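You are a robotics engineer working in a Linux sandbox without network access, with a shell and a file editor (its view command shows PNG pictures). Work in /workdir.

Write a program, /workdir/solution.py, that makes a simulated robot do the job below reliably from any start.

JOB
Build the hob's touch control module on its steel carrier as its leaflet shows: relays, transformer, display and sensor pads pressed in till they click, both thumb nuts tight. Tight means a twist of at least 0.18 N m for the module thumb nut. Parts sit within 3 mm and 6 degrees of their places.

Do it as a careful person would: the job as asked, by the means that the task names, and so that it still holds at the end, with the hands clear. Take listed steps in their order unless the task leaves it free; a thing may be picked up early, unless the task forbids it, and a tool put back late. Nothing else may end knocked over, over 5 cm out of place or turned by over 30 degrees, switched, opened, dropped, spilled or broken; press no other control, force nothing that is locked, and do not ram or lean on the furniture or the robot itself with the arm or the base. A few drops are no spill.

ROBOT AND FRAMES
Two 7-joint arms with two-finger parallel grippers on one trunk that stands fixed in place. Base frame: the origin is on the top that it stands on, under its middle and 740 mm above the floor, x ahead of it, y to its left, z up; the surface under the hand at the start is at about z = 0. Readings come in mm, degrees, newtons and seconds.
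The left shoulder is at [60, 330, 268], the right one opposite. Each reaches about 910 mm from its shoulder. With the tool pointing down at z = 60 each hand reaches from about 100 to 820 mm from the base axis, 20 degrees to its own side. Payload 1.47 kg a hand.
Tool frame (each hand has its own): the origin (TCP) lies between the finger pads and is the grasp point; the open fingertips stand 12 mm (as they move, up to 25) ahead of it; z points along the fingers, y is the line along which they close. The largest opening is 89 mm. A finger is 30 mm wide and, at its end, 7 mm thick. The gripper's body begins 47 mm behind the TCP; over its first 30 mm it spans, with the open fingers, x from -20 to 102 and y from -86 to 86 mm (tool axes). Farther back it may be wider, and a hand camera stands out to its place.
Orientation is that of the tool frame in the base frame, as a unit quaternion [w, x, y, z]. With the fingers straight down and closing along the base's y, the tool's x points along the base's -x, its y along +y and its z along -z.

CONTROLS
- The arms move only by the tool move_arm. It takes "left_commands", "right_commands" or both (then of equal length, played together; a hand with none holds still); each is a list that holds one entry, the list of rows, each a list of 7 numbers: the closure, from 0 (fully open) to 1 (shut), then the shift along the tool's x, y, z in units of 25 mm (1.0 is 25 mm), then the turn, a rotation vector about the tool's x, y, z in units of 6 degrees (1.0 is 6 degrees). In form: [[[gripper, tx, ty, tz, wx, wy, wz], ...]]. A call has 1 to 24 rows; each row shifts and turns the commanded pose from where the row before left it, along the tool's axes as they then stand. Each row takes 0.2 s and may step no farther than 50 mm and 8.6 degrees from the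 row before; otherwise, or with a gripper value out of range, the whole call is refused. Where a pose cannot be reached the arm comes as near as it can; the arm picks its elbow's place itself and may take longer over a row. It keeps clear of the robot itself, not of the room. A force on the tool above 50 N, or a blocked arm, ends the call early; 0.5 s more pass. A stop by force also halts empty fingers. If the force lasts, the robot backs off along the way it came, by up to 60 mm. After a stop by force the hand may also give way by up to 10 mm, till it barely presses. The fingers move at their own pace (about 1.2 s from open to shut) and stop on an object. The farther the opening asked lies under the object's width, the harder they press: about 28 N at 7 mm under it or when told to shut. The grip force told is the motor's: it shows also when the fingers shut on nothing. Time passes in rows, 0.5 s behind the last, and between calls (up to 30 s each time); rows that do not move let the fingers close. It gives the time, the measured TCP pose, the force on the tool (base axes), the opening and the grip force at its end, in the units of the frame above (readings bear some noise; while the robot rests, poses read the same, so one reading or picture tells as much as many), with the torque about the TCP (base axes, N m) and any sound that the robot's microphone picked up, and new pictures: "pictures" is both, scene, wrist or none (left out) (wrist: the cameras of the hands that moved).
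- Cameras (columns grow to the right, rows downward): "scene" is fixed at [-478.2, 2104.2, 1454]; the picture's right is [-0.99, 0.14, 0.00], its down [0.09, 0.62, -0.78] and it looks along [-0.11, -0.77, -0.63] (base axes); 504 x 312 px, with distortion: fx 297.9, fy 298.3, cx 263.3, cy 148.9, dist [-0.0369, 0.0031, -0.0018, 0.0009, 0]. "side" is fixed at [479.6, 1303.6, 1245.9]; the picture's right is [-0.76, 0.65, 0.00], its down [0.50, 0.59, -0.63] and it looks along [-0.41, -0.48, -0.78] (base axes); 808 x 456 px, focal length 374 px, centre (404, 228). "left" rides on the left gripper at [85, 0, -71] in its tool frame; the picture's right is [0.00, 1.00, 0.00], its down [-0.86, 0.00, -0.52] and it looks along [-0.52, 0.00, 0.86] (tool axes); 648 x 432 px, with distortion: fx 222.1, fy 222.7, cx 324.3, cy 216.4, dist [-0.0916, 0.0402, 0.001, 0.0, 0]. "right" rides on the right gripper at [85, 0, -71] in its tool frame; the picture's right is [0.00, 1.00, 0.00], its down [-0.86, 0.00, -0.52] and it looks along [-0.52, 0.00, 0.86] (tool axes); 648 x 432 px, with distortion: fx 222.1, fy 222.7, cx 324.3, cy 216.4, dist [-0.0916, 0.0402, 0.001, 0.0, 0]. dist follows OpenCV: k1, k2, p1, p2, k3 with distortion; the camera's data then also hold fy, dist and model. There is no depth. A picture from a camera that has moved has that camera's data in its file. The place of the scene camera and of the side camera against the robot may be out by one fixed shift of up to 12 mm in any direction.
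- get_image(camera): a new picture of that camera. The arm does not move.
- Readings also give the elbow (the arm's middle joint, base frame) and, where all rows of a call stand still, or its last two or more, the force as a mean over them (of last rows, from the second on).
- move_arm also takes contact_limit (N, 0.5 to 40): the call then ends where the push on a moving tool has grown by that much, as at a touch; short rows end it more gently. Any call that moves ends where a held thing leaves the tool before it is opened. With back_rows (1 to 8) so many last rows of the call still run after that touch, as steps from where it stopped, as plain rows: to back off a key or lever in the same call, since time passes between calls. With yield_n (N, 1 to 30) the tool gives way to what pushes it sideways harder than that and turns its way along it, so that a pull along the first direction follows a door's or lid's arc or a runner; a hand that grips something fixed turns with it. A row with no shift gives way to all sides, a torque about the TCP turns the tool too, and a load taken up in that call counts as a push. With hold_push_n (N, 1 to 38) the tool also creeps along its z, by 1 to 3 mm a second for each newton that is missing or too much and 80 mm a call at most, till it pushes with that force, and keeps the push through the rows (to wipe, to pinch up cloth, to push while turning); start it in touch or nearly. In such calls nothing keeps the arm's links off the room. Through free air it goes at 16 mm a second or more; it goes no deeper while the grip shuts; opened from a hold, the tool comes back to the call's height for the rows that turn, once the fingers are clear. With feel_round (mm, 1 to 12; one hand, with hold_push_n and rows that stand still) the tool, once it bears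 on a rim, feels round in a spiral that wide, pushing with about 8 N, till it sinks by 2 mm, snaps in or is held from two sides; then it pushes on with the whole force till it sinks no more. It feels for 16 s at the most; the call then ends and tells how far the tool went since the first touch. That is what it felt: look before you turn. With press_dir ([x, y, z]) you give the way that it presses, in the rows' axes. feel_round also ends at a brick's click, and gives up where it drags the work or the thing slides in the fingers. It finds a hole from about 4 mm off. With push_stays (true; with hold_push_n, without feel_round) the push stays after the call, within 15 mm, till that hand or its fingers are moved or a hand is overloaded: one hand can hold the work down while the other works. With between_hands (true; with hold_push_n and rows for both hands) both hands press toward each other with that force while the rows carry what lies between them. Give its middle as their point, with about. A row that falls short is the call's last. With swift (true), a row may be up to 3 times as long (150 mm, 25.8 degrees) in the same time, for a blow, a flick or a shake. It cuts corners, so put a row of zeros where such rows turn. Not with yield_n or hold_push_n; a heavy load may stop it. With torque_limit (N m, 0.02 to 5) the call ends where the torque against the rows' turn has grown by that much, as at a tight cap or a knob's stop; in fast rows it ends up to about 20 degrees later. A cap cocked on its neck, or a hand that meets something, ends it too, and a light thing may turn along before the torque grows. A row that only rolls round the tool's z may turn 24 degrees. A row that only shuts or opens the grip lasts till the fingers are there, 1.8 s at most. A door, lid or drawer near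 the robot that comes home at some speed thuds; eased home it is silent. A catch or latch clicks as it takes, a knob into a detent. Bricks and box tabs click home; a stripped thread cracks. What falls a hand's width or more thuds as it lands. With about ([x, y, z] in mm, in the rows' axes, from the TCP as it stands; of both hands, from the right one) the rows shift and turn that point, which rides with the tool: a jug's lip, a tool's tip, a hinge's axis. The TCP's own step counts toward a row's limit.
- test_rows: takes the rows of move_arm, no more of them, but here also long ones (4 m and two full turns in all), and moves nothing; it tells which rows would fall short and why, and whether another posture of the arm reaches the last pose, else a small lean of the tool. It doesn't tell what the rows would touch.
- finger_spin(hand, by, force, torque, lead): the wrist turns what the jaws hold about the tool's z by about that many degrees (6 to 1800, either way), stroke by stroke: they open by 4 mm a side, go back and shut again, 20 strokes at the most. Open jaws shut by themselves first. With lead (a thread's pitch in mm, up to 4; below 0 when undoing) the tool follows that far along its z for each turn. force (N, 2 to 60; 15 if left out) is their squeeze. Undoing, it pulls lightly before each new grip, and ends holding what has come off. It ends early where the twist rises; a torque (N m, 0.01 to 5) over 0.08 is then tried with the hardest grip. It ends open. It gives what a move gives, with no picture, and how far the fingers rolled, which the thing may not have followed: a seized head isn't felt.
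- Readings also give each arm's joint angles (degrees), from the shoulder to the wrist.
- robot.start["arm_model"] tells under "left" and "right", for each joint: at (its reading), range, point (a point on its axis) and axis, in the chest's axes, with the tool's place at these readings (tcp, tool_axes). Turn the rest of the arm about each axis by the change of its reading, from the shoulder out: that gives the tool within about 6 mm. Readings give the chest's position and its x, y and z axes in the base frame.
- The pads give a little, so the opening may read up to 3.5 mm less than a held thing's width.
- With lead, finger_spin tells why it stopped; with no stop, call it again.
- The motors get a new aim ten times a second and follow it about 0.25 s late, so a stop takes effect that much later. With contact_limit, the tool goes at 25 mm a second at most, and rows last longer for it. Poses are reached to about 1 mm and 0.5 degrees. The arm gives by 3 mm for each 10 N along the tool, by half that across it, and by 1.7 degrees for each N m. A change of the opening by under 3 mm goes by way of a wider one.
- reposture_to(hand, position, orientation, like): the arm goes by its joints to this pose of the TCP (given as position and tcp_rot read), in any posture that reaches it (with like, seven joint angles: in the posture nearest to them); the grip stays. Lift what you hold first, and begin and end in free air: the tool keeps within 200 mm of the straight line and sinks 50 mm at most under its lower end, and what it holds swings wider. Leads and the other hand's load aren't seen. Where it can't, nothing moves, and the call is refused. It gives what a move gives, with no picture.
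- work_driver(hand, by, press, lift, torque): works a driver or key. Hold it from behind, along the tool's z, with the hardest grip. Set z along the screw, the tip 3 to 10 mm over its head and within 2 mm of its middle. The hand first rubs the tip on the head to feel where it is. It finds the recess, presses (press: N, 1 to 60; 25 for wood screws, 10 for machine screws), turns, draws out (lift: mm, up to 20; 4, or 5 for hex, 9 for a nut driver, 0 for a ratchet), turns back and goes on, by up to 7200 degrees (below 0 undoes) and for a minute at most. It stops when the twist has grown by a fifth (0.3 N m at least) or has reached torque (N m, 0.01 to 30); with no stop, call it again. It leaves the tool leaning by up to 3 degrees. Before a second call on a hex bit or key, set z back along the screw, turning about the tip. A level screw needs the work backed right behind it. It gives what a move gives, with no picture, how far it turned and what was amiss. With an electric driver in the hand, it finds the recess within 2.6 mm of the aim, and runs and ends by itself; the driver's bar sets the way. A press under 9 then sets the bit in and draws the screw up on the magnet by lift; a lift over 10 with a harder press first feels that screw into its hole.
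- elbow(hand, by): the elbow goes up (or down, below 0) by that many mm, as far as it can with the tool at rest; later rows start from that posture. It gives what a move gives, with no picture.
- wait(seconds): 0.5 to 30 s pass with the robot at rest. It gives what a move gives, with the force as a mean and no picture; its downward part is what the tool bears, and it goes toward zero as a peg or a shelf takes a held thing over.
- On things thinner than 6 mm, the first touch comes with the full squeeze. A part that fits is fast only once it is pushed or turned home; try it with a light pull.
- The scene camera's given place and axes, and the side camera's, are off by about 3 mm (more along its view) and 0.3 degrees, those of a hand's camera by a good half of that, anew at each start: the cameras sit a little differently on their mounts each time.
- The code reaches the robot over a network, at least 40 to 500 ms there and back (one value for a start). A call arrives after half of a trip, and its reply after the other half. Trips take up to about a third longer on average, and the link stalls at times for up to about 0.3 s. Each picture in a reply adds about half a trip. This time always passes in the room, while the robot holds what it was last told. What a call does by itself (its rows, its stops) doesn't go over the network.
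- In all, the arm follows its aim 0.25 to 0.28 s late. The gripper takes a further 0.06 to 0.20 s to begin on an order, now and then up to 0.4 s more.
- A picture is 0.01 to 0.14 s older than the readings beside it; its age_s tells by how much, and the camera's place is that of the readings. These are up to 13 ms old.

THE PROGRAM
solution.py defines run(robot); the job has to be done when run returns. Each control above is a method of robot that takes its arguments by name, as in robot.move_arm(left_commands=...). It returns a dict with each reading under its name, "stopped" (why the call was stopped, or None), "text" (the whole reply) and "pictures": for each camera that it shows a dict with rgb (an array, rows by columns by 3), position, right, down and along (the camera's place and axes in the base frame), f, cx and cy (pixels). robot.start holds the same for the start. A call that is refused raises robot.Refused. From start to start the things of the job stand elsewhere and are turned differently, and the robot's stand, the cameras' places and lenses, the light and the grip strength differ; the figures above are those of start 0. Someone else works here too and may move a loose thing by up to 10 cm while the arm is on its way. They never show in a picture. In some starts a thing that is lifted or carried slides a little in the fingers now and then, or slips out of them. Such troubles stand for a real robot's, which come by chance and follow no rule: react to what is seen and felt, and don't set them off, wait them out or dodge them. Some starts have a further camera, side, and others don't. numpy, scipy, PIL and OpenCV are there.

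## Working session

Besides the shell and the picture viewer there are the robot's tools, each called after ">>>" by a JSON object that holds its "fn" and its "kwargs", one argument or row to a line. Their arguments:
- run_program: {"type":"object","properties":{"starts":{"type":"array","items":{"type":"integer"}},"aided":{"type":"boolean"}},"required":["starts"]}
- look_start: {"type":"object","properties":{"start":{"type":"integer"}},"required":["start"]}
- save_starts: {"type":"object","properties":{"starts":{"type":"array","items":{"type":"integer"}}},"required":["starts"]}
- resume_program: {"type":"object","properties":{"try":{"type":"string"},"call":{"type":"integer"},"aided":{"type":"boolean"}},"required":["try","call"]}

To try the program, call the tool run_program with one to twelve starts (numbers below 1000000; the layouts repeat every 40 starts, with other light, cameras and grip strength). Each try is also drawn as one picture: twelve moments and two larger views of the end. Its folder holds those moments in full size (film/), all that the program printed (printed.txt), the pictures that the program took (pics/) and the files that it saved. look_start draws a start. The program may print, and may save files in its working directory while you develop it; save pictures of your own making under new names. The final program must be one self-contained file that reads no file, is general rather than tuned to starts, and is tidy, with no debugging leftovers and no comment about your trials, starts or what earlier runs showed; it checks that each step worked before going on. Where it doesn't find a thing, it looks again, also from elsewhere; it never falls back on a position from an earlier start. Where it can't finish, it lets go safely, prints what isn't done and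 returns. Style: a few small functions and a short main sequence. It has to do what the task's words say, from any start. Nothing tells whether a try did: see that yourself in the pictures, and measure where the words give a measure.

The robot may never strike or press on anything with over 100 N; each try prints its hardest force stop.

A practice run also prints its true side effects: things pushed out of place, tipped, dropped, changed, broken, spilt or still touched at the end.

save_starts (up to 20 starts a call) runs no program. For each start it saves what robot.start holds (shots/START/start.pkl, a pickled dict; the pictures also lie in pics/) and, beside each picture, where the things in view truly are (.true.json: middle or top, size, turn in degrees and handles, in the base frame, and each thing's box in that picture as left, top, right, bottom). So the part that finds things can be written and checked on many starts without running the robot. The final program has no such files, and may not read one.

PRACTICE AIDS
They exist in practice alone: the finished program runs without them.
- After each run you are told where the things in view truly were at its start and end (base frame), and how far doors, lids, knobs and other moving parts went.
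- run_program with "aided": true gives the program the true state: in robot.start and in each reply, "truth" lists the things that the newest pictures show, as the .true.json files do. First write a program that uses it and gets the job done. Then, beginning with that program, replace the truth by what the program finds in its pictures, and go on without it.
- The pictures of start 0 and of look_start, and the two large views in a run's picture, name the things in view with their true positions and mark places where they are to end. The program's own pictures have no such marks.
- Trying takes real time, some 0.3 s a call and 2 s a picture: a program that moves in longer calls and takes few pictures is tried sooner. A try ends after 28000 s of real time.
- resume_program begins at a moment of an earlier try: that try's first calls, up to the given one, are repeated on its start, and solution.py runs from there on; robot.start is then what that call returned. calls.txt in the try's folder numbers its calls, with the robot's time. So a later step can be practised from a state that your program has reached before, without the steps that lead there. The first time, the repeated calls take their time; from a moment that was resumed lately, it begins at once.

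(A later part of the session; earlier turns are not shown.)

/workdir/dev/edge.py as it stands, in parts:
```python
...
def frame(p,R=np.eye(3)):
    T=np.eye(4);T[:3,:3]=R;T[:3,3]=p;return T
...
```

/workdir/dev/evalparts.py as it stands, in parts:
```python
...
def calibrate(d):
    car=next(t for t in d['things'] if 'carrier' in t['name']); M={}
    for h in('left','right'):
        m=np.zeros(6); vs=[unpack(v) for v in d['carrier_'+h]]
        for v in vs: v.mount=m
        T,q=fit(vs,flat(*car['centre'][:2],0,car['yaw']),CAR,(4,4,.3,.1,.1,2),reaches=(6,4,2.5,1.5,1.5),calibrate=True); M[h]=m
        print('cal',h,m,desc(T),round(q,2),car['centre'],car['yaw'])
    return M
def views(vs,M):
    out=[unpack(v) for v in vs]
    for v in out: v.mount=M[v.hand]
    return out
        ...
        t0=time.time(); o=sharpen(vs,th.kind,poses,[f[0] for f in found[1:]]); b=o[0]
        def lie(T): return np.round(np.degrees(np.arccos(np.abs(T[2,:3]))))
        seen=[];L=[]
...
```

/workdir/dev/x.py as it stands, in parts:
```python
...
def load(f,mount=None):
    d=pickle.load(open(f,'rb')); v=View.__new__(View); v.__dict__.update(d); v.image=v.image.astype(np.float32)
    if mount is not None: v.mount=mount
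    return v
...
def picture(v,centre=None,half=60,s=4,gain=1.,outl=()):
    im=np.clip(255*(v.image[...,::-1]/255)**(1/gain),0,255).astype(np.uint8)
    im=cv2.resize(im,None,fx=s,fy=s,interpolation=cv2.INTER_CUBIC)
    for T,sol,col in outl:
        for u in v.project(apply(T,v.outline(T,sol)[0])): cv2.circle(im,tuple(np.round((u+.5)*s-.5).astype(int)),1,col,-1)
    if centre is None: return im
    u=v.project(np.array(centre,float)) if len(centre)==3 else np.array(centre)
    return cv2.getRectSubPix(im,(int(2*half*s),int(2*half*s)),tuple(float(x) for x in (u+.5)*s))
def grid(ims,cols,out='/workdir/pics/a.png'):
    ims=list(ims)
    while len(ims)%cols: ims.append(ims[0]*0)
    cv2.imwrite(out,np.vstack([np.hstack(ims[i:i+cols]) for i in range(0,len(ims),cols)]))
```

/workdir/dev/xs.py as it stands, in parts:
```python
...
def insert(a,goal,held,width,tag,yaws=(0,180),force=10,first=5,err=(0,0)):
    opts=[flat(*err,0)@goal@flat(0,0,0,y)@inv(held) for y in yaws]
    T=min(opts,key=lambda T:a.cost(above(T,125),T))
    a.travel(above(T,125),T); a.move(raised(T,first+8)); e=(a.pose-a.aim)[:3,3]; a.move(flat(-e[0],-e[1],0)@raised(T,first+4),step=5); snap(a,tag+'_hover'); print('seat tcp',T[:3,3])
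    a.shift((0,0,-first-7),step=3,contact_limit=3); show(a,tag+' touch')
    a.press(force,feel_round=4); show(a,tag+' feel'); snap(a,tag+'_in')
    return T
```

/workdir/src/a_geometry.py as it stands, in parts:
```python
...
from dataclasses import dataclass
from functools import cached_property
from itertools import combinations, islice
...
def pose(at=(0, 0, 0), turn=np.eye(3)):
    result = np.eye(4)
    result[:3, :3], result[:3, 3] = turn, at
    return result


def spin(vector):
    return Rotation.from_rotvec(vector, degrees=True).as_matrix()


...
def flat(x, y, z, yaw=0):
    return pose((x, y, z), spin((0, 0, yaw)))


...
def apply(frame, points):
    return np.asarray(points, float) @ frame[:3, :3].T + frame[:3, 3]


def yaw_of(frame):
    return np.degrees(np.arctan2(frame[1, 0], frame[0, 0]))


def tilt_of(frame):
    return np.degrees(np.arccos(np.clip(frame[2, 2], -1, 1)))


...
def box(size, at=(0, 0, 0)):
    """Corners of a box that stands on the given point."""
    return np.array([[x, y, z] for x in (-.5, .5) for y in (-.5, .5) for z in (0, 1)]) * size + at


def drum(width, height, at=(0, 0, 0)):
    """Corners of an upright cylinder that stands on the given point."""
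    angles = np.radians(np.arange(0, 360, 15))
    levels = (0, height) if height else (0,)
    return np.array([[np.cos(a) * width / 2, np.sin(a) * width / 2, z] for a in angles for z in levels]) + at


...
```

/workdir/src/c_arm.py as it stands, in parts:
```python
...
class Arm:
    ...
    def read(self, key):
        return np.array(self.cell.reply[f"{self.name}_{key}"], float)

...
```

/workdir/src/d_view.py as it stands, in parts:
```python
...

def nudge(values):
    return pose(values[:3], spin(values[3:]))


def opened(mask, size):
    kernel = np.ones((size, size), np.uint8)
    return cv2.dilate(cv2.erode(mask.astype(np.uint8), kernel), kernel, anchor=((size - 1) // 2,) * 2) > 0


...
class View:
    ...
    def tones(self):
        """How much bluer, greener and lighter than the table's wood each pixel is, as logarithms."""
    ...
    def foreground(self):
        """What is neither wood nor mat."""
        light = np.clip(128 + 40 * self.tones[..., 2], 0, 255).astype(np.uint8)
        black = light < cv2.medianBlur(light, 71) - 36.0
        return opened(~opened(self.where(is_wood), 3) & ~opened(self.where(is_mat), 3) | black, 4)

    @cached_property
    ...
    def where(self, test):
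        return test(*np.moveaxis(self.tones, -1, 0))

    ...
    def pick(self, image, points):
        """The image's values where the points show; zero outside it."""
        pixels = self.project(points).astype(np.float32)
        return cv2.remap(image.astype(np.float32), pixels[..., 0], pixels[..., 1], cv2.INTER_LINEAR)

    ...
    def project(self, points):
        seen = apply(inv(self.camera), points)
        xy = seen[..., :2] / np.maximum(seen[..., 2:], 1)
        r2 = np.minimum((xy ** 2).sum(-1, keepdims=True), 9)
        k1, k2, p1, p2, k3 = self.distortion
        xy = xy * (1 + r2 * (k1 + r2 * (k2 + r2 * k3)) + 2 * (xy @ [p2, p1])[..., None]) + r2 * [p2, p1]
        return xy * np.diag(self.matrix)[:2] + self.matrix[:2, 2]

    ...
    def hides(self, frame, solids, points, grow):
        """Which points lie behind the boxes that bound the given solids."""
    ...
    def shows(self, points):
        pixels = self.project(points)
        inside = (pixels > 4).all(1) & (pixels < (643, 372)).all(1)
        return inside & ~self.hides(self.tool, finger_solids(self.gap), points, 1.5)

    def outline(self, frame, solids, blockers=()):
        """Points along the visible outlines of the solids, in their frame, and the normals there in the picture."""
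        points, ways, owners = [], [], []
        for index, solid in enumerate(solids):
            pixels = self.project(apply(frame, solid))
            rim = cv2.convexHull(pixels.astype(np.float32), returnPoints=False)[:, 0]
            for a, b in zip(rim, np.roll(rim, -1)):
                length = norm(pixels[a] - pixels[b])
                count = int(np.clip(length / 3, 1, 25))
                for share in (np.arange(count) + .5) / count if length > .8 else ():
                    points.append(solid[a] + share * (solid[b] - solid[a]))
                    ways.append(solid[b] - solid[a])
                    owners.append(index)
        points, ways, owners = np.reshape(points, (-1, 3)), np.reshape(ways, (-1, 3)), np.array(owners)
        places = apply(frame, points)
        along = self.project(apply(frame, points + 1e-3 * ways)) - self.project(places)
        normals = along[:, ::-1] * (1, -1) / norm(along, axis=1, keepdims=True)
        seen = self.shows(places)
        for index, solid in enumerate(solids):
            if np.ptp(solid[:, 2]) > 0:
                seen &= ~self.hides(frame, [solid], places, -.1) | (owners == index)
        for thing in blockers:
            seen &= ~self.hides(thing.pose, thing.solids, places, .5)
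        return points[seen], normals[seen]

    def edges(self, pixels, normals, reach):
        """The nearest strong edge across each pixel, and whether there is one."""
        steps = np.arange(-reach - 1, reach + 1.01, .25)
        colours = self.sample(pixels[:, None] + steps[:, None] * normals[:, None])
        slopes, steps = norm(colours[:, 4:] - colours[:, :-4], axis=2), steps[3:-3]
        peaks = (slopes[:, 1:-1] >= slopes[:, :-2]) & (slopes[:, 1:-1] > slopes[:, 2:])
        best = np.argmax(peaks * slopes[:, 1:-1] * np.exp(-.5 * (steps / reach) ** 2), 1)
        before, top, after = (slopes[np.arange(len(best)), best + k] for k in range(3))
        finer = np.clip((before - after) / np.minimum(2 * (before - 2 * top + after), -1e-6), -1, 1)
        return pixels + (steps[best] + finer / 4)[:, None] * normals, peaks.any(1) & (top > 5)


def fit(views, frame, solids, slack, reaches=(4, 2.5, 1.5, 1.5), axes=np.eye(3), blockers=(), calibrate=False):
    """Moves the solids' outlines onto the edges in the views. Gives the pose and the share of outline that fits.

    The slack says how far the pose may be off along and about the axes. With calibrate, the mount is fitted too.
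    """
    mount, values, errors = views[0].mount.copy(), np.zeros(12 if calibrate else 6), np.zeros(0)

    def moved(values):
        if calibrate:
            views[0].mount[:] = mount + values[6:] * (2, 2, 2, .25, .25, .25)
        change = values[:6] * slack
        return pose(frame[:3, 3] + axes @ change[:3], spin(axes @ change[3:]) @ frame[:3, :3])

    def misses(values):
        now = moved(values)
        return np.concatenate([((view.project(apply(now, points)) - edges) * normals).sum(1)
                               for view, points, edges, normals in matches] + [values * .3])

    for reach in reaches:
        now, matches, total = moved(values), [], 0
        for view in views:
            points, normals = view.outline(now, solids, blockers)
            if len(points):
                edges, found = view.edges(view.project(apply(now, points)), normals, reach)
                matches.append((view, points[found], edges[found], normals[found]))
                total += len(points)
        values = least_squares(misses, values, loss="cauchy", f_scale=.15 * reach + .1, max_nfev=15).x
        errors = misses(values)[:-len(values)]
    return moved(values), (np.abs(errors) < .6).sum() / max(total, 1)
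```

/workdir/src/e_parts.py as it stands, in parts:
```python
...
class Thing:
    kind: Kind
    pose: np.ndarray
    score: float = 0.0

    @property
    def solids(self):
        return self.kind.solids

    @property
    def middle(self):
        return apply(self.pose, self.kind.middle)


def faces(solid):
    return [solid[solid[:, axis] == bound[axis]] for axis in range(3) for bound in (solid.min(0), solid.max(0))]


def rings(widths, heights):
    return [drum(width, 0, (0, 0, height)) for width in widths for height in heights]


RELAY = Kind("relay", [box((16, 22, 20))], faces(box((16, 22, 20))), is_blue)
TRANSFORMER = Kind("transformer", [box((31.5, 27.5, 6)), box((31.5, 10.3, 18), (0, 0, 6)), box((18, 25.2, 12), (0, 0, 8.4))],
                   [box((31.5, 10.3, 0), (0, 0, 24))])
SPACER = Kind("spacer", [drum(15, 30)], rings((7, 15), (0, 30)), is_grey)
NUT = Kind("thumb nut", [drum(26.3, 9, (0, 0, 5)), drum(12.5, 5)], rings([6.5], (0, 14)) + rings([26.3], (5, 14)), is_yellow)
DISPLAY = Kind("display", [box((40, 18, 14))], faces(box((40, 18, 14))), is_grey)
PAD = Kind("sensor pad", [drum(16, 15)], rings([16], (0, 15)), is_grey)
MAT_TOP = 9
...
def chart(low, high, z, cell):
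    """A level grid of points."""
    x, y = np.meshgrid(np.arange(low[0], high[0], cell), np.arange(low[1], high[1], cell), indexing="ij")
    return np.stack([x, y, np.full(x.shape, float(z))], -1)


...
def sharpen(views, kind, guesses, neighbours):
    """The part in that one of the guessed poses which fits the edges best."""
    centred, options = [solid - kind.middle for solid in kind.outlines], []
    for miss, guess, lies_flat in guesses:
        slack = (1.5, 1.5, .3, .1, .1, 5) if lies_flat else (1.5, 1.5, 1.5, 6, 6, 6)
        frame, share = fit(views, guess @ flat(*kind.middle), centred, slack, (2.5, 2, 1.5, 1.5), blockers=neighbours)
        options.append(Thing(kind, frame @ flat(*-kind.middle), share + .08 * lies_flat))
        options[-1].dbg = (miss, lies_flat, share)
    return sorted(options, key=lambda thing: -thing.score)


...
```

```bash
cd /workdir; python - <<'E'
s=open('src/d_view.py').read()
a=s.index('    def outline(self'); b=s.index('    def edges(self')
s=s[:a]+'''    def outline(self, frame, solids, blockers=()):
        """Points along the visible outlines of the solids, in their frame, and the normals there in the picture."""
        rims = [solid[cv2.convexHull(self.project(apply(frame, solid)).astype(np.float32), returnPoints=False)[:, 0]]
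                for solid in solids]
        starts, ways = np.vstack(rims), np.vstack([np.roll(rim, -1, 0) - rim for rim in rims])
        along = self.project(apply(frame, starts + ways)) - self.project(apply(frame, starts))
        lengths = norm(along, axis=1)
        counts = np.clip(lengths / 3, lengths > .8, 25).astype(int)
        sides = np.repeat(np.arange(len(counts)), counts)
        shares = (np.arange(len(sides)) - (np.cumsum(counts) - counts)[sides] + .5) / counts[sides]
        points = starts[sides] + shares[:, None] * ways[sides]
        places, owners = apply(frame, points), np.repeat(np.arange(len(rims)), [len(rim) for rim in rims])[sides]
        seen = self.shows(places)
        for index, solid in enumerate(solids):
            if np.ptp(solid, axis=0).all():
                seen &= ~self.hides(frame, [solid], places, -.1) | (owners == index)
        for thing in blockers:
            seen &= ~self.hides(thing.pose, thing.solids, places, .5)
        return points[seen], (along[sides, ::-1] * (1, -1) / lengths[sides, None])[seen]

'''+s[b:]
a=s.index('def fit(views')
s=s[:a]+'''def fit(views, frame, solids, slack, reaches=(4, 2.5, 1.5, 1.5), axes=np.eye(3), blockers=(), calibrate=False):
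    """Moves the solids' outlines onto the edges in the views. Gives the pose and the share of outline that fits.

    The slack says how far the pose may be off along and about the axes. With calibrate, the mount is fitted too.
    """
    mount, values = views[0].mount.copy(), np.zeros(12 if calibrate else 6)

    def moved(values):
        if calibrate:
            views[0].mount[:] = mount + values[6:] * (2, 2, 3, .25, .25, .25)
        change = values[:6] * slack
        return pose(frame[:3, 3] + axes @ change[:3], spin(axes @ change[3:]) @ frame[:3, :3])

    def misses(values):
        now = moved(values)
        return np.concatenate([((view.project(apply(now, points)) - edges) * normals).sum(1)
                               for view, points, edges, normals in matches])

    for reach in reaches:
        now, matches, total = moved(values), [], 0
        for view in views:
            points, normals = view.outline(now, solids, blockers)
            if len(points):
                edges, found = view.edges(view.project(apply(now, points)), normals, reach)
                matches.append((view, points[found], edges[found], normals[found]))
                total += len(points)
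        if total < 12:
            return moved(0 * values), 0.0
        errors, step = misses(values), 0 * values
        slopes = np.stack([(misses(values + .01 * unit) - errors) / .01 for unit in np.eye(len(values))])
        for _ in range(8):
            weighted = slopes / (1 + ((errors + step @ slopes) / (.2 * reach + .1)) ** 2)
            step = -np.linalg.solve(weighted @ slopes.T + np.eye(len(values)), weighted @ errors + values)
        values = values + step
    return moved(values), np.exp(-.5 * (misses(values) / .5) ** 2).sum() / total
'''
s=s.replace('''        light = np.clip(128 + 40 * self.tones[..., 2], 0, 255).astype(np.uint8)
        black = light < cv2.medianBlur(light, 71) - 36.0
        return opened(~opened(self.where(is_wood), 3) & ~opened(self.where(is_mat), 3) | black, 4)
''','''        return opened(~opened(self.where(is_wood), 3) & ~opened(self.where(is_mat), 3), 4)
''')
s=s.replace('''    @property
    def camera(self):
        return self.tool @ CAMERA @ nudge(self.mount)
''','''    @property
    def camera(self):
        return self.tool @ mounted_camera(*self.mount)
''')
s=s.replace('''def nudge(values):
    return pose(values[:3], spin(values[3:]))
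''','''@lru_cache
def mounted_camera(*mount):
    return CAMERA @ pose(mount[:3], spin(mount[3:]))
''')
open('src/d_view.py','w').write(s)
s=open('src/a_geometry.py').read()
s=s.replace('import cached_property','import cached_property, lru_cache')
open('src/a_geometry.py','w').write(s)
s=open('src/e_parts.py').read()
s=s.replace('(1.5, 1.5, .3, .1, .1, 5)','(1.5, 1.5, 0, 0, 0, 5)')
open('src/e_parts.py','w').write(s)
s=open('dev/evalparts.py').read()
s=s.replace('(4,4,.3,.1,.1,2)','(4,4,0,0,0,2)')
open('dev/evalparts.py','w').write(s)
E
cat dev/dims.py
cat > /tmp/s.py <<'E'
import sys; sys.path.insert(0,'/workdir/dev')
from evalparts import *
import collections
D=collections.defaultdict(list)
for f in sorted(glob.glob('runs/028_start*/data.pk')):
    d=pickle.load(open(f,'rb')); M=calibrate(d)
    for t,vs in d['parts']:
        vs=views(vs,M); c=np.array(t['centre'])
        if len(vs)==3 and t['tilt']==0: D[t['name']].append((vs,flat(c[0],c[1],t['foot_top_z'][0],t['yaw'])))
def scan(name,make,p0):
    p=np.array(p0,float)
    def sc(p): return np.mean([fit(vs,T,make(*p),(1,1,0,0,0,2),(2,1.5,1.5))[1] for vs,T in D[name][:6]])
    best=sc(p); print(name,len(D[name]),p,best)
    for step in (.4,.2):
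      for _ in range(2):
        for i in range(len(p)):
            for sg in(1,-1):
                while True:
                    q=p.copy(); q[i]+=sg*step; s=sc(q)
                    if s>best+1e-4: p,best=q,s
                    else: break
    print('  ->',p,best)
scan('blue relay',lambda a,b,c,z:[box((a,b,c-z),(0,0,z))]+faces(box((a,b,c-z),(0,0,z))),(16,22,20,0))
scan('sensor pad',lambda a,c:[drum(a,c)]+rings([a],(c,)),(16,15))
scan('white spacer',lambda a,c,h:[drum(a,c)]+rings([a,h],(c,)),(15,30,7))
scan('module thumb nut',lambda a,c,z,h:[drum(a,c-z,(0,0,z))]+rings([a,h],(c,)),(26.3,14,5,6.5))
scan('digit display',lambda a,b,c,d,e:[box((a,b,c)),box((d,e,0),(0,0,c))],(40,18,14,37.5,15.4))
E
time python /tmp/s.py
```

```text
from x import *
def fit_dims(views,T,build,p,free=np.ones(6),its=(3,2.5,2,1.5,1.5,1.2)):
    p=np.array(p,float); x=np.r_[np.zeros(6),p]
    for reach in its:
        Tx=T@nudge(x[:6]*free); sol=build(*x[6:]); obs=[]
        for v in views:
            pts,nr=v.outline(Tx,sol)
            for k,S in enumerate(sol):
                pk,nk=v.outline(Tx,[S])
                if not len(pk): continue
                keep=(norm(pk[:,None]-pts,axis=2).min(1)<1e-6); pk,nk=pk[keep],nk[keep]
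                if not len(pk): continue
                e,ok=v.edges(v.project(apply(Tx,pk)),nk,reach)
                lo,sz=S.min(0),np.maximum(np.ptp(S,axis=0),1e-9)
                obs.append((v,k,((pk-lo)/sz)[ok],e[ok],nk[ok]))
        def res(x):
            Tx=T@nudge(x[:6]*free); sol=build(*x[6:])
            return np.concatenate([((v.project(apply(Tx,sol[k].min(0)+b*np.ptp(sol[k],axis=0)))-e)*n).sum(1) for v,k,b,e,n in obs]+[.02*(x-np.r_[np.zeros(6),p])])
        r=least_squares(res,x,loss='cauchy',f_scale=.15*reach+.1); x=r.x
    print('dims',x[6:],'share',(np.abs(r.fun)<.6).mean())
    return T@nudge(x[:6]*free),build(*x[6:])
cal left [ 0.46  0.86 -1.29  0.14  0.04  0.01] [250.9  108.16   0.     0.     0.     2.86] 0.76 [251.0, 108.0, 37.0] 3.0
cal right [-0.58  0.91 -1.72  0.09  0.06  0.07] [250.97 108.29   0.     0.     0.     2.54] 0.75 [251.0, 108.0, 37.0] 3.0
cal left [-0.15  0.99  4.53  0.03 -0.12 -0.11] [ 225.32   92.95    0.      0.      0.   -164.98] 0.83 [225.0, 93.0, 37.0] -165.0
cal right [ 0.69 -1.27 -1.45  0.1   0.1   0.06] [ 225.     93.31    0.      0.      0.   -164.86] 0.81 [225.0, 93.0, 37.0] -165.0
cal left [-0.26  0.17  2.49 -0.03  0.01  0.02] [281.69 125.4    0.     0.     0.     3.67] 0.77 [282.0, 125.0, 37.0] 4.0
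cal right [-0.37  1.19  1.73  0.02 -0.01  0.  ] [281.58 125.5    0.     0.     0.     3.66] 0.77 [282.0, 125.0, 37.0] 4.0
blue relay 10 [16. 22. 20.  0.] 0.663495325669038
  -> [15.4 21.4 20.   0.4] 0.7887062881504082
sensor pad 5 [16. 15.] 0.7236251168126486
  -> [15.6 14.8] 0.7780812028774045
white spacer 6 [15. 30.  7.] 0.803559709800377
  -> [15.  30.2  6.6] 0.8377434234039166
module thumb nut 1 [26.3 14.   5.   6.5] 0.8270476389757444
  -> [26.3 14.   5.4  6.3] 0.8614140023438179
digit display 1 [40.  18.  14.  37.5 15.4] 0.8050238464934861
  -> [40.2 18.2 14.  36.9 15. ] 0.8463677663039489
real	0m35.087s
user	0m33.340s
sys	0m0.973s
```

```bash
cd /workdir; python - <<'E'
s=open('src/e_parts.py').read()
s=s.replace('[box((16, 22, 20))], faces(box((16, 22, 20)))','[box((15.4, 21.4, 20))], faces(box((15.4, 21.4, 20)))')
s=s.replace('[drum(16, 15)], rings([16], (0, 15))','[drum(15.6, 15)], rings([15.6], (0, 15))')
s=s.replace('rings((7, 15), (0, 30))','rings((6.6, 15), (0, 30))')
s=s.replace('faces(box((40, 18, 14))), is_grey','[box((37, 15, 0), (0, 0, 14)), *faces(box((40, 18, 14)))[:4]], is_grey')
open('src/e_parts.py','w').write(s)
s=open('dev/evalparts.py').read()
s=s[:s.index("        def lie(T)")]+'''        L=[];seen=[]
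        for x in o:
            T=x.pose; up=np.abs(T[2,:3]) if th.kind in(RELAY,PAD,SPACER) else np.r_[np.abs(T[2,:2]),T[2,2]]
            if th.kind in (PAD,SPACER,NUT): up=np.r_[norm(up[:2]),up[2]]
            if any(up@u>.98 for u in seen): continue
            seen.append(up)
            L.append(f"{int(round(tilt_of(T)))}{'xy'[np.abs(T[2,:2]).argmax()] if th.kind in(RELAY,DISPLAY) and 30<tilt_of(T)<150 else ''}{'F' if x.dbg[1] else ''}:{x.dbg[2]:.2f}/{x.dbg[0]:.2f}")
        print(t['name'][-5:],t['tilt'],int(t['yaw']),'|',th.kind.name[:5],(b.middle-c).round(1),round(yaw_of(b.pose)),*L[:3],round(time.time()-t0,1))
'''
open('dev/evalparts.py','w').write(s)
E
cd dev; python evalparts.py ../runs/028_start*/data.pk | grep -v ^cal
```

```text
b nut 0 -81 | thumb [-0.3 -0.6  0. ] -165 0F:0.71/0.56 90F:0.38/0.70 39:0.44/0.58 0.6
r pad 180 -65 | senso [ 0.3 -0.3 -0.5] -69 0F:0.76/0.72 90F:0.49/0.85 132:0.41/0.69 0.7
ormer 0 -78 | trans [ 0.2 -0.1  0. ] 103 0F:0.63/1.26 132:0.50/1.11 33:0.41/1.05 0.5
splay 18 137 | displ [0.2 0.4 0.4] 137 19:0.62/0.61 99y:0.59/0.67 155:0.58/0.62 0.8
relay 0 81 | relay [0. 0. 0.] 81 180F:0.77/0.50 90yF:0.60/0.47 75x:0.52/0.76 0.8
relay 0 39 | relay [0.5 0.1 0. ] 40 180F:0.70/0.74 90yF:0.59/0.65 108x:0.54/0.89 0.9
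relay 0 126 | relay [ 0.1 -0.3  0. ] -54 0F:0.85/0.64 90yF:0.61/0.58 113x:0.55/0.85 0.9
relay 0 -138 | relay [ 0.1 -0.1  0. ] 43 180F:0.79/0.50 92y:0.64/0.44 75x:0.51/0.75 0.8
b nut 41 -1 | thumb [ 0.1 -0.4  0.4] 162 41:0.81/0.77 138:0.51/0.90 90F:0.34/1.09 0.8
pacer 0 170 | space [-0.1 -0.   0. ] -135 180F:0.87/0.77 68:0.32/1.19 90F:0.21/1.36 0.8
pacer 0 -155 | space [-0.3  0.2  0. ] 131 180F:0.75/0.78 69:0.37/1.31 90F:0.26/1.46 0.8
r pad 0 -116 | senso [ 0.1  0.2 -0.5] 160 0F:0.76/0.89 119:0.50/0.88 90F:0.41/1.04 0.7
r pad 0 79 | senso [ 0.   0.3 -0.5] 160 180F:0.74/0.91 90F:0.39/1.05 58:0.47/0.90 0.7
splay 0 -55 | displ [0.2 0.4 0. ] -55 0F:0.76/0.61 180F:0.72/0.61 90yF:0.54/0.81 0.8
relay 0 -14 | relay [0.1 0.1 0. ] -14 0F:0.74/0.54 90yF:0.53/0.57 77x:0.51/0.83 0.8
r pad 90 -82 | senso [-0.6  0.2 -0.2] -172 90F:0.71/0.68 180F:0.52/0.76 150:0.47/0.74 0.7
relay 0 30 | relay [0.1 0.1 0. ] 31 0F:0.78/0.44 91y:0.64/0.50 76x:0.52/0.72 0.9
pacer 0 -40 | space [-0.   0.4  0. ] 6 0F:0.82/0.55 90F:0.31/1.46 67:0.38/1.27 0.8
relay 0 134 | relay [-0.1  0.1  0. ] 134 0F:0.73/0.58 94y:0.62/0.54 76x:0.55/0.82 0.9
r pad 0 13 | senso [-0.2  0.1 -1. ] 66 1:0.75/0.65 90F:0.41/0.88 49:0.42/0.82 0.7
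r pad 93 172 | senso [-0.2  0.3 -0.1] -168 94:0.79/0.81 168:0.52/0.81 0F:0.42/0.91 0.7
ormer 0 46 | trans [0.1 0.3 0. ] -134 1:0.73/1.20 90F:0.27/1.40 32:0.35/1.14 0.8
relay 0 -27 | relay [0.2 0.1 0. ] 153 180F:0.75/0.58 90yF:0.60/0.55 96x:0.49/0.84 0.8
pacer 0 156 | space [-0.2 -0.2  0. ] -155 180F:0.83/0.47 90F:0.28/1.44 108:0.33/1.30 0.8
ormer 0 22 | trans [0.7 3.  0. ] -108 180F:0.27/1.47 64:0.35/1.24 90F:0.27/1.44 0.8
r pad 90 169 | senso [-0.2 -0.1  0.5] -10 88:0.75/0.99 180F:0.45/1.22 58:0.45/1.02 0.7
relay 0 21 | relay [0.3 0.3 0. ] -158 180F:0.75/0.53 90yF:0.60/0.53 75x:0.56/0.79 0.9
splay 90 101 | displ [-0.4  0.3  0. ] 101 90yF:0.78/0.80 165:0.55/0.95 134y:0.48/0.91 1.0
r pad 0 134 | senso [-0.4 -0.2 -0.5] 160 180F:0.81/0.85 90F:0.45/1.02 63:0.44/0.87 0.6
r pad 0 -79 | senso [-0.1  0.2 -0.5] -105 0F:0.84/1.05 90F:0.50/1.15 144:0.47/0.95 0.7
relay 90 114 | relay [ 0.2 -0.4  0.5] -104 91x:0.80/0.68 169:0.47/0.74 106y:0.46/0.70 0.9
pacer 0 -93 | space [-0.  -0.5  0. ] 65 0F:0.76/0.78 64:0.41/1.27 90F:0.29/1.47 0.8
relay 90 168 | relay [0.4 0.2 0.4] -99 89x:0.80/0.77 8:0.51/0.77 94y:0.45/0.77 0.8
b nut 0 -19 | thumb [-0.  -0.2  0. ] 155 0F:0.81/0.48 178:0.46/0.49 90F:0.29/1.14 0.8
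relay 0 62 | relay [ 0.1 -0.4  0. ] -118 0F:0.83/0.78 87y:0.66/0.70 73x:0.48/0.96 0.9
pacer 0 -145 | space [0.3 0.5 0. ] 80 180F:0.84/0.74 109:0.40/1.32 90F:0.27/1.46 0.7
```

```bash
cd /workdir; cat > /tmp/v.py <<'E'
import sys; sys.path.insert(0,'/workdir/dev')
from evalparts import *
ims=[];prof=[]
for f in sorted(glob.glob('runs/028_start*/data.pk')):
    d=pickle.load(open(f,'rb')); M=calibrate(d)
    for t,vs in d['parts']:
        vs=views(vs,M); c=np.array(t['centre'])
        if len(vs)<3 or 'relay' not in t['name'] or t['tilt']: continue
        T,q=fit(vs,flat(c[0],c[1],t['foot_top_z'][0],t['yaw']),RELAY.outlines,(1,1,0,0,0,2),(2,1.5,1.5))
        for sg in(1,-1):
            n=T[:3,1]*sg; cs=[n@(v.camera[:3,3]-c)/norm(v.camera[:3,3]-c) for v in vs]; v=vs[int(np.argmax(cs))]
            x,z=np.meshgrid(np.linspace(-10,10,100),np.linspace(22,-2,120)); P=apply(T,np.stack([-x*sg,x*0+10.7*sg,z],-1))
            im=np.clip(v.pick(v.image,P)*2.2,0,255)[...,::-1].astype(np.uint8).copy(); cv2.putText(im,f'{sg} {max(cs):.2f}',(2,12),0,.4,(0,255,255)); ims.append(im)
            tn=v.pick(v.tones,P)[:,25:75].mean(1)
            if sg==-1: print(round(max(cs),2),tn[10:111:10,0].round(2),tn[10:111:10,2].round(2))
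grid([cv2.resize(i,None,fx=1.5,fy=1.5) for i in ims],10)
E
python /tmp/v.py | grep -v ^cal
```

```text
0.54 [1.48 1.48 1.14 1.   1.12 1.24 1.25 1.41 1.52 1.21 0.86] [-0.26 -0.5  -0.38 -0.33 -0.48 -0.62 -0.64 -0.81 -0.92 -0.66 -0.2 ]
0.44 [1.2  1.05 0.79 0.63 0.59 0.62 0.65 0.61 0.49 0.32 0.19] [-0.22 -0.48 -0.6  -0.63 -0.72 -0.82 -0.9  -0.96 -0.92 -0.73 -0.53]
0.53 [1.55 1.31 0.93 0.8  0.92 1.02 1.07 1.21 1.18 0.79 0.39] [-0.52 -0.62 -0.46 -0.43 -0.62 -0.71 -0.73 -0.89 -0.97 -0.81 -0.57]
0.57 [1.57 1.5  1.12 0.96 1.1  1.22 1.27 1.51 1.62 1.33 0.93] [-0.22 -0.41 -0.24 -0.18 -0.36 -0.47 -0.49 -0.69 -0.79 -0.6  -0.2 ]
0.56 [1.58 1.5  1.11 0.9  0.97 1.14 1.2  1.35 1.47 1.2  0.64] [-0.27 -0.51 -0.4  -0.28 -0.44 -0.67 -0.71 -0.87 -1.07 -1.09 -0.89]
0.53 [1.27 1.41 1.16 1.   1.11 1.27 1.29 1.45 1.62 1.49 1.12] [-0.17 -0.56 -0.49 -0.4  -0.58 -0.75 -0.78 -0.94 -1.12 -1.12 -0.93]
0.57 [1.46 1.38 1.01 0.8  0.85 0.99 1.02 1.13 1.22 0.92 0.45] [-0.4  -0.74 -0.73 -0.62 -0.76 -0.97 -0.98 -1.11 -1.29 -1.23 -0.95]
0.3 [1.18 1.08 0.93 0.82 0.76 0.76 0.77 0.76 0.71 0.61 0.47] [-0.11 -0.19 -0.2  -0.2  -0.25 -0.34 -0.43 -0.51 -0.58 -0.62 -0.62]
0.46 [1.5  1.21 0.86 0.75 0.81 0.89 0.93 0.99 0.98 0.76 0.45] [-0.43 -0.56 -0.44 -0.41 -0.56 -0.69 -0.73 -0.84 -0.94 -0.95 -0.93]
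0.3 [1.37 1.12 0.88 0.73 0.68 0.67 0.67 0.63 0.54 0.42 0.3 ] [-0.3  -0.33 -0.33 -0.33 -0.38 -0.46 -0.52 -0.55 -0.54 -0.46 -0.36]
```

View /workdir/pics/a.png

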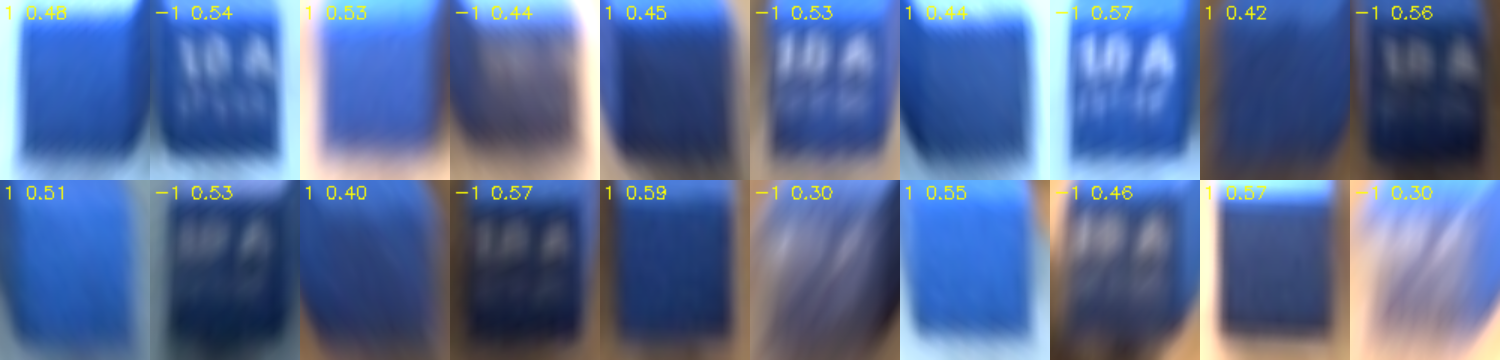

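```bash
cd /workdir; cat > /tmp/v.py <<'E'
import sys; sys.path.insert(0,'/workdir/dev')
from evalparts import *
ims=[]
for f in sorted(glob.glob('runs/028_start*/data.pk')):
    d=pickle.load(open(f,'rb')); M=calibrate(d); vs=views(d['survey'],M)
    for name,z,pts in (('brown',27,[(x,y,0) for x in(-90,-60,-30,0,30,90) for y in(-22,22)]),('green',27,[(x,y,0) for x in(-90,-52,-15,50,90) for y in(-20,20)]),('carrier',15,[(x,y,0) for x in(-70,-10,10,70) for y in(-20,0,20)]),('ribbed',10,[(x,y,0) for x in(-130,-20,20,130) for y in(-100,0,100)])):
        t=next((t for t in d['things'] if name in t['name']),None)
        if t is None: continue
        P=apply(flat(*t['centre'][:2],z,t['yaw']),pts)
        S=np.vstack([v.pick(v.tones,P[None])[0][v.pick(v.clear,P[None])[0]>.9] for v in vs])
        print(name,len(S),*np.percentile(S,[5,25,50,75,95],axis=0).T)
    for name,z in(('ribbed',24),('blue mat',9)):
        t=next((t for t in d['things'] if name in t['name']),None)
        if t is None: continue
        P=apply(flat(*t['centre'][:2],z,t['yaw']),chart((-160,-160),(160,160),0,.8)); v=min(vs,key=lambda v:norm(v.camera[:2,3]-t['centre'][:2])-1000*v.pick(v.clear,P).mean())
        im=v.pick(v.image,P)[...,::-1].astype(np.uint8).copy(); print(t)
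        for q in range(-150,151,50):
            i=int((q+160)/.8); im[i,::4]=(0,0,255); im[::4,i]=(0,0,255)
        ims.append(im)
grid(ims,3)
E
python /tmp/v.py | grep -v ^cal
```

```text
brown 41 [-0.6  -0.55 -0.47 -0.31  0.06] [-0.03  0.06  0.09  0.11  0.13] [-0.18 -0.11 -0.01  0.11  0.37]
green 23 [0.48 0.57 0.72 0.81 0.85] [0.07 0.3  0.61 0.71 0.74] [-0.72 -0.64 -0.53 -0.1   0.4 ]
carrier 63 [0.41 0.44 0.45 0.46 0.48] [-0.06 -0.05 -0.04 -0.04 -0.03] [-1.37 -1.24 -1.04 -0.68 -0.44]
{'name': 'kit board with a blue mat', 'centre': [334.0, -160.0, 11.0], 'size': [250.0, 230.0, 21.0], 'yaw': -90.0, 'tilt': 0, 'foot_top_z': [0.0, 21.0]}
brown 54 [-0.44 -0.4  -0.36 -0.27  0.08] [-0.03  0.03  0.05  0.06  0.07] [-0.13 -0.07 -0.04  0.    0.35]
green 40 [0.58 0.61 0.63 0.7  0.75] [0.42 0.45 0.47 0.61 0.7 ] [-0.67 -0.56 -0.42 -0.38 -0.32]
carrier 40 [0.37 0.4  0.42 0.44 0.46] [-0.06 -0.04 -0.03 -0.02 -0.01] [-1.44 -1.31 -1.17 -0.77 -0.49]
{'name': 'kit board with a blue mat', 'centre': [334.0, -260.0, 11.0], 'size': [250.0, 230.0, 21.0], 'yaw': -90.0, 'tilt': 0, 'foot_top_z': [0.0, 21.0]}
brown 32 [-0.57 -0.56 -0.53 -0.4  -0.23] [0.03 0.08 0.1  0.12 0.13] [-0.19 -0.13 -0.07  0.01  0.16]
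green 25 [0.49 0.55 0.71 0.83 0.86] [0.08 0.27 0.59 0.74 0.78] [-0.71 -0.65 -0.46 -0.04  0.35]
carrier 60 [0.4  0.44 0.45 0.45 0.46] [-0.06 -0.04 -0.04 -0.03 -0.02] [-1.41 -1.22 -1.   -0.7  -0.46]
```

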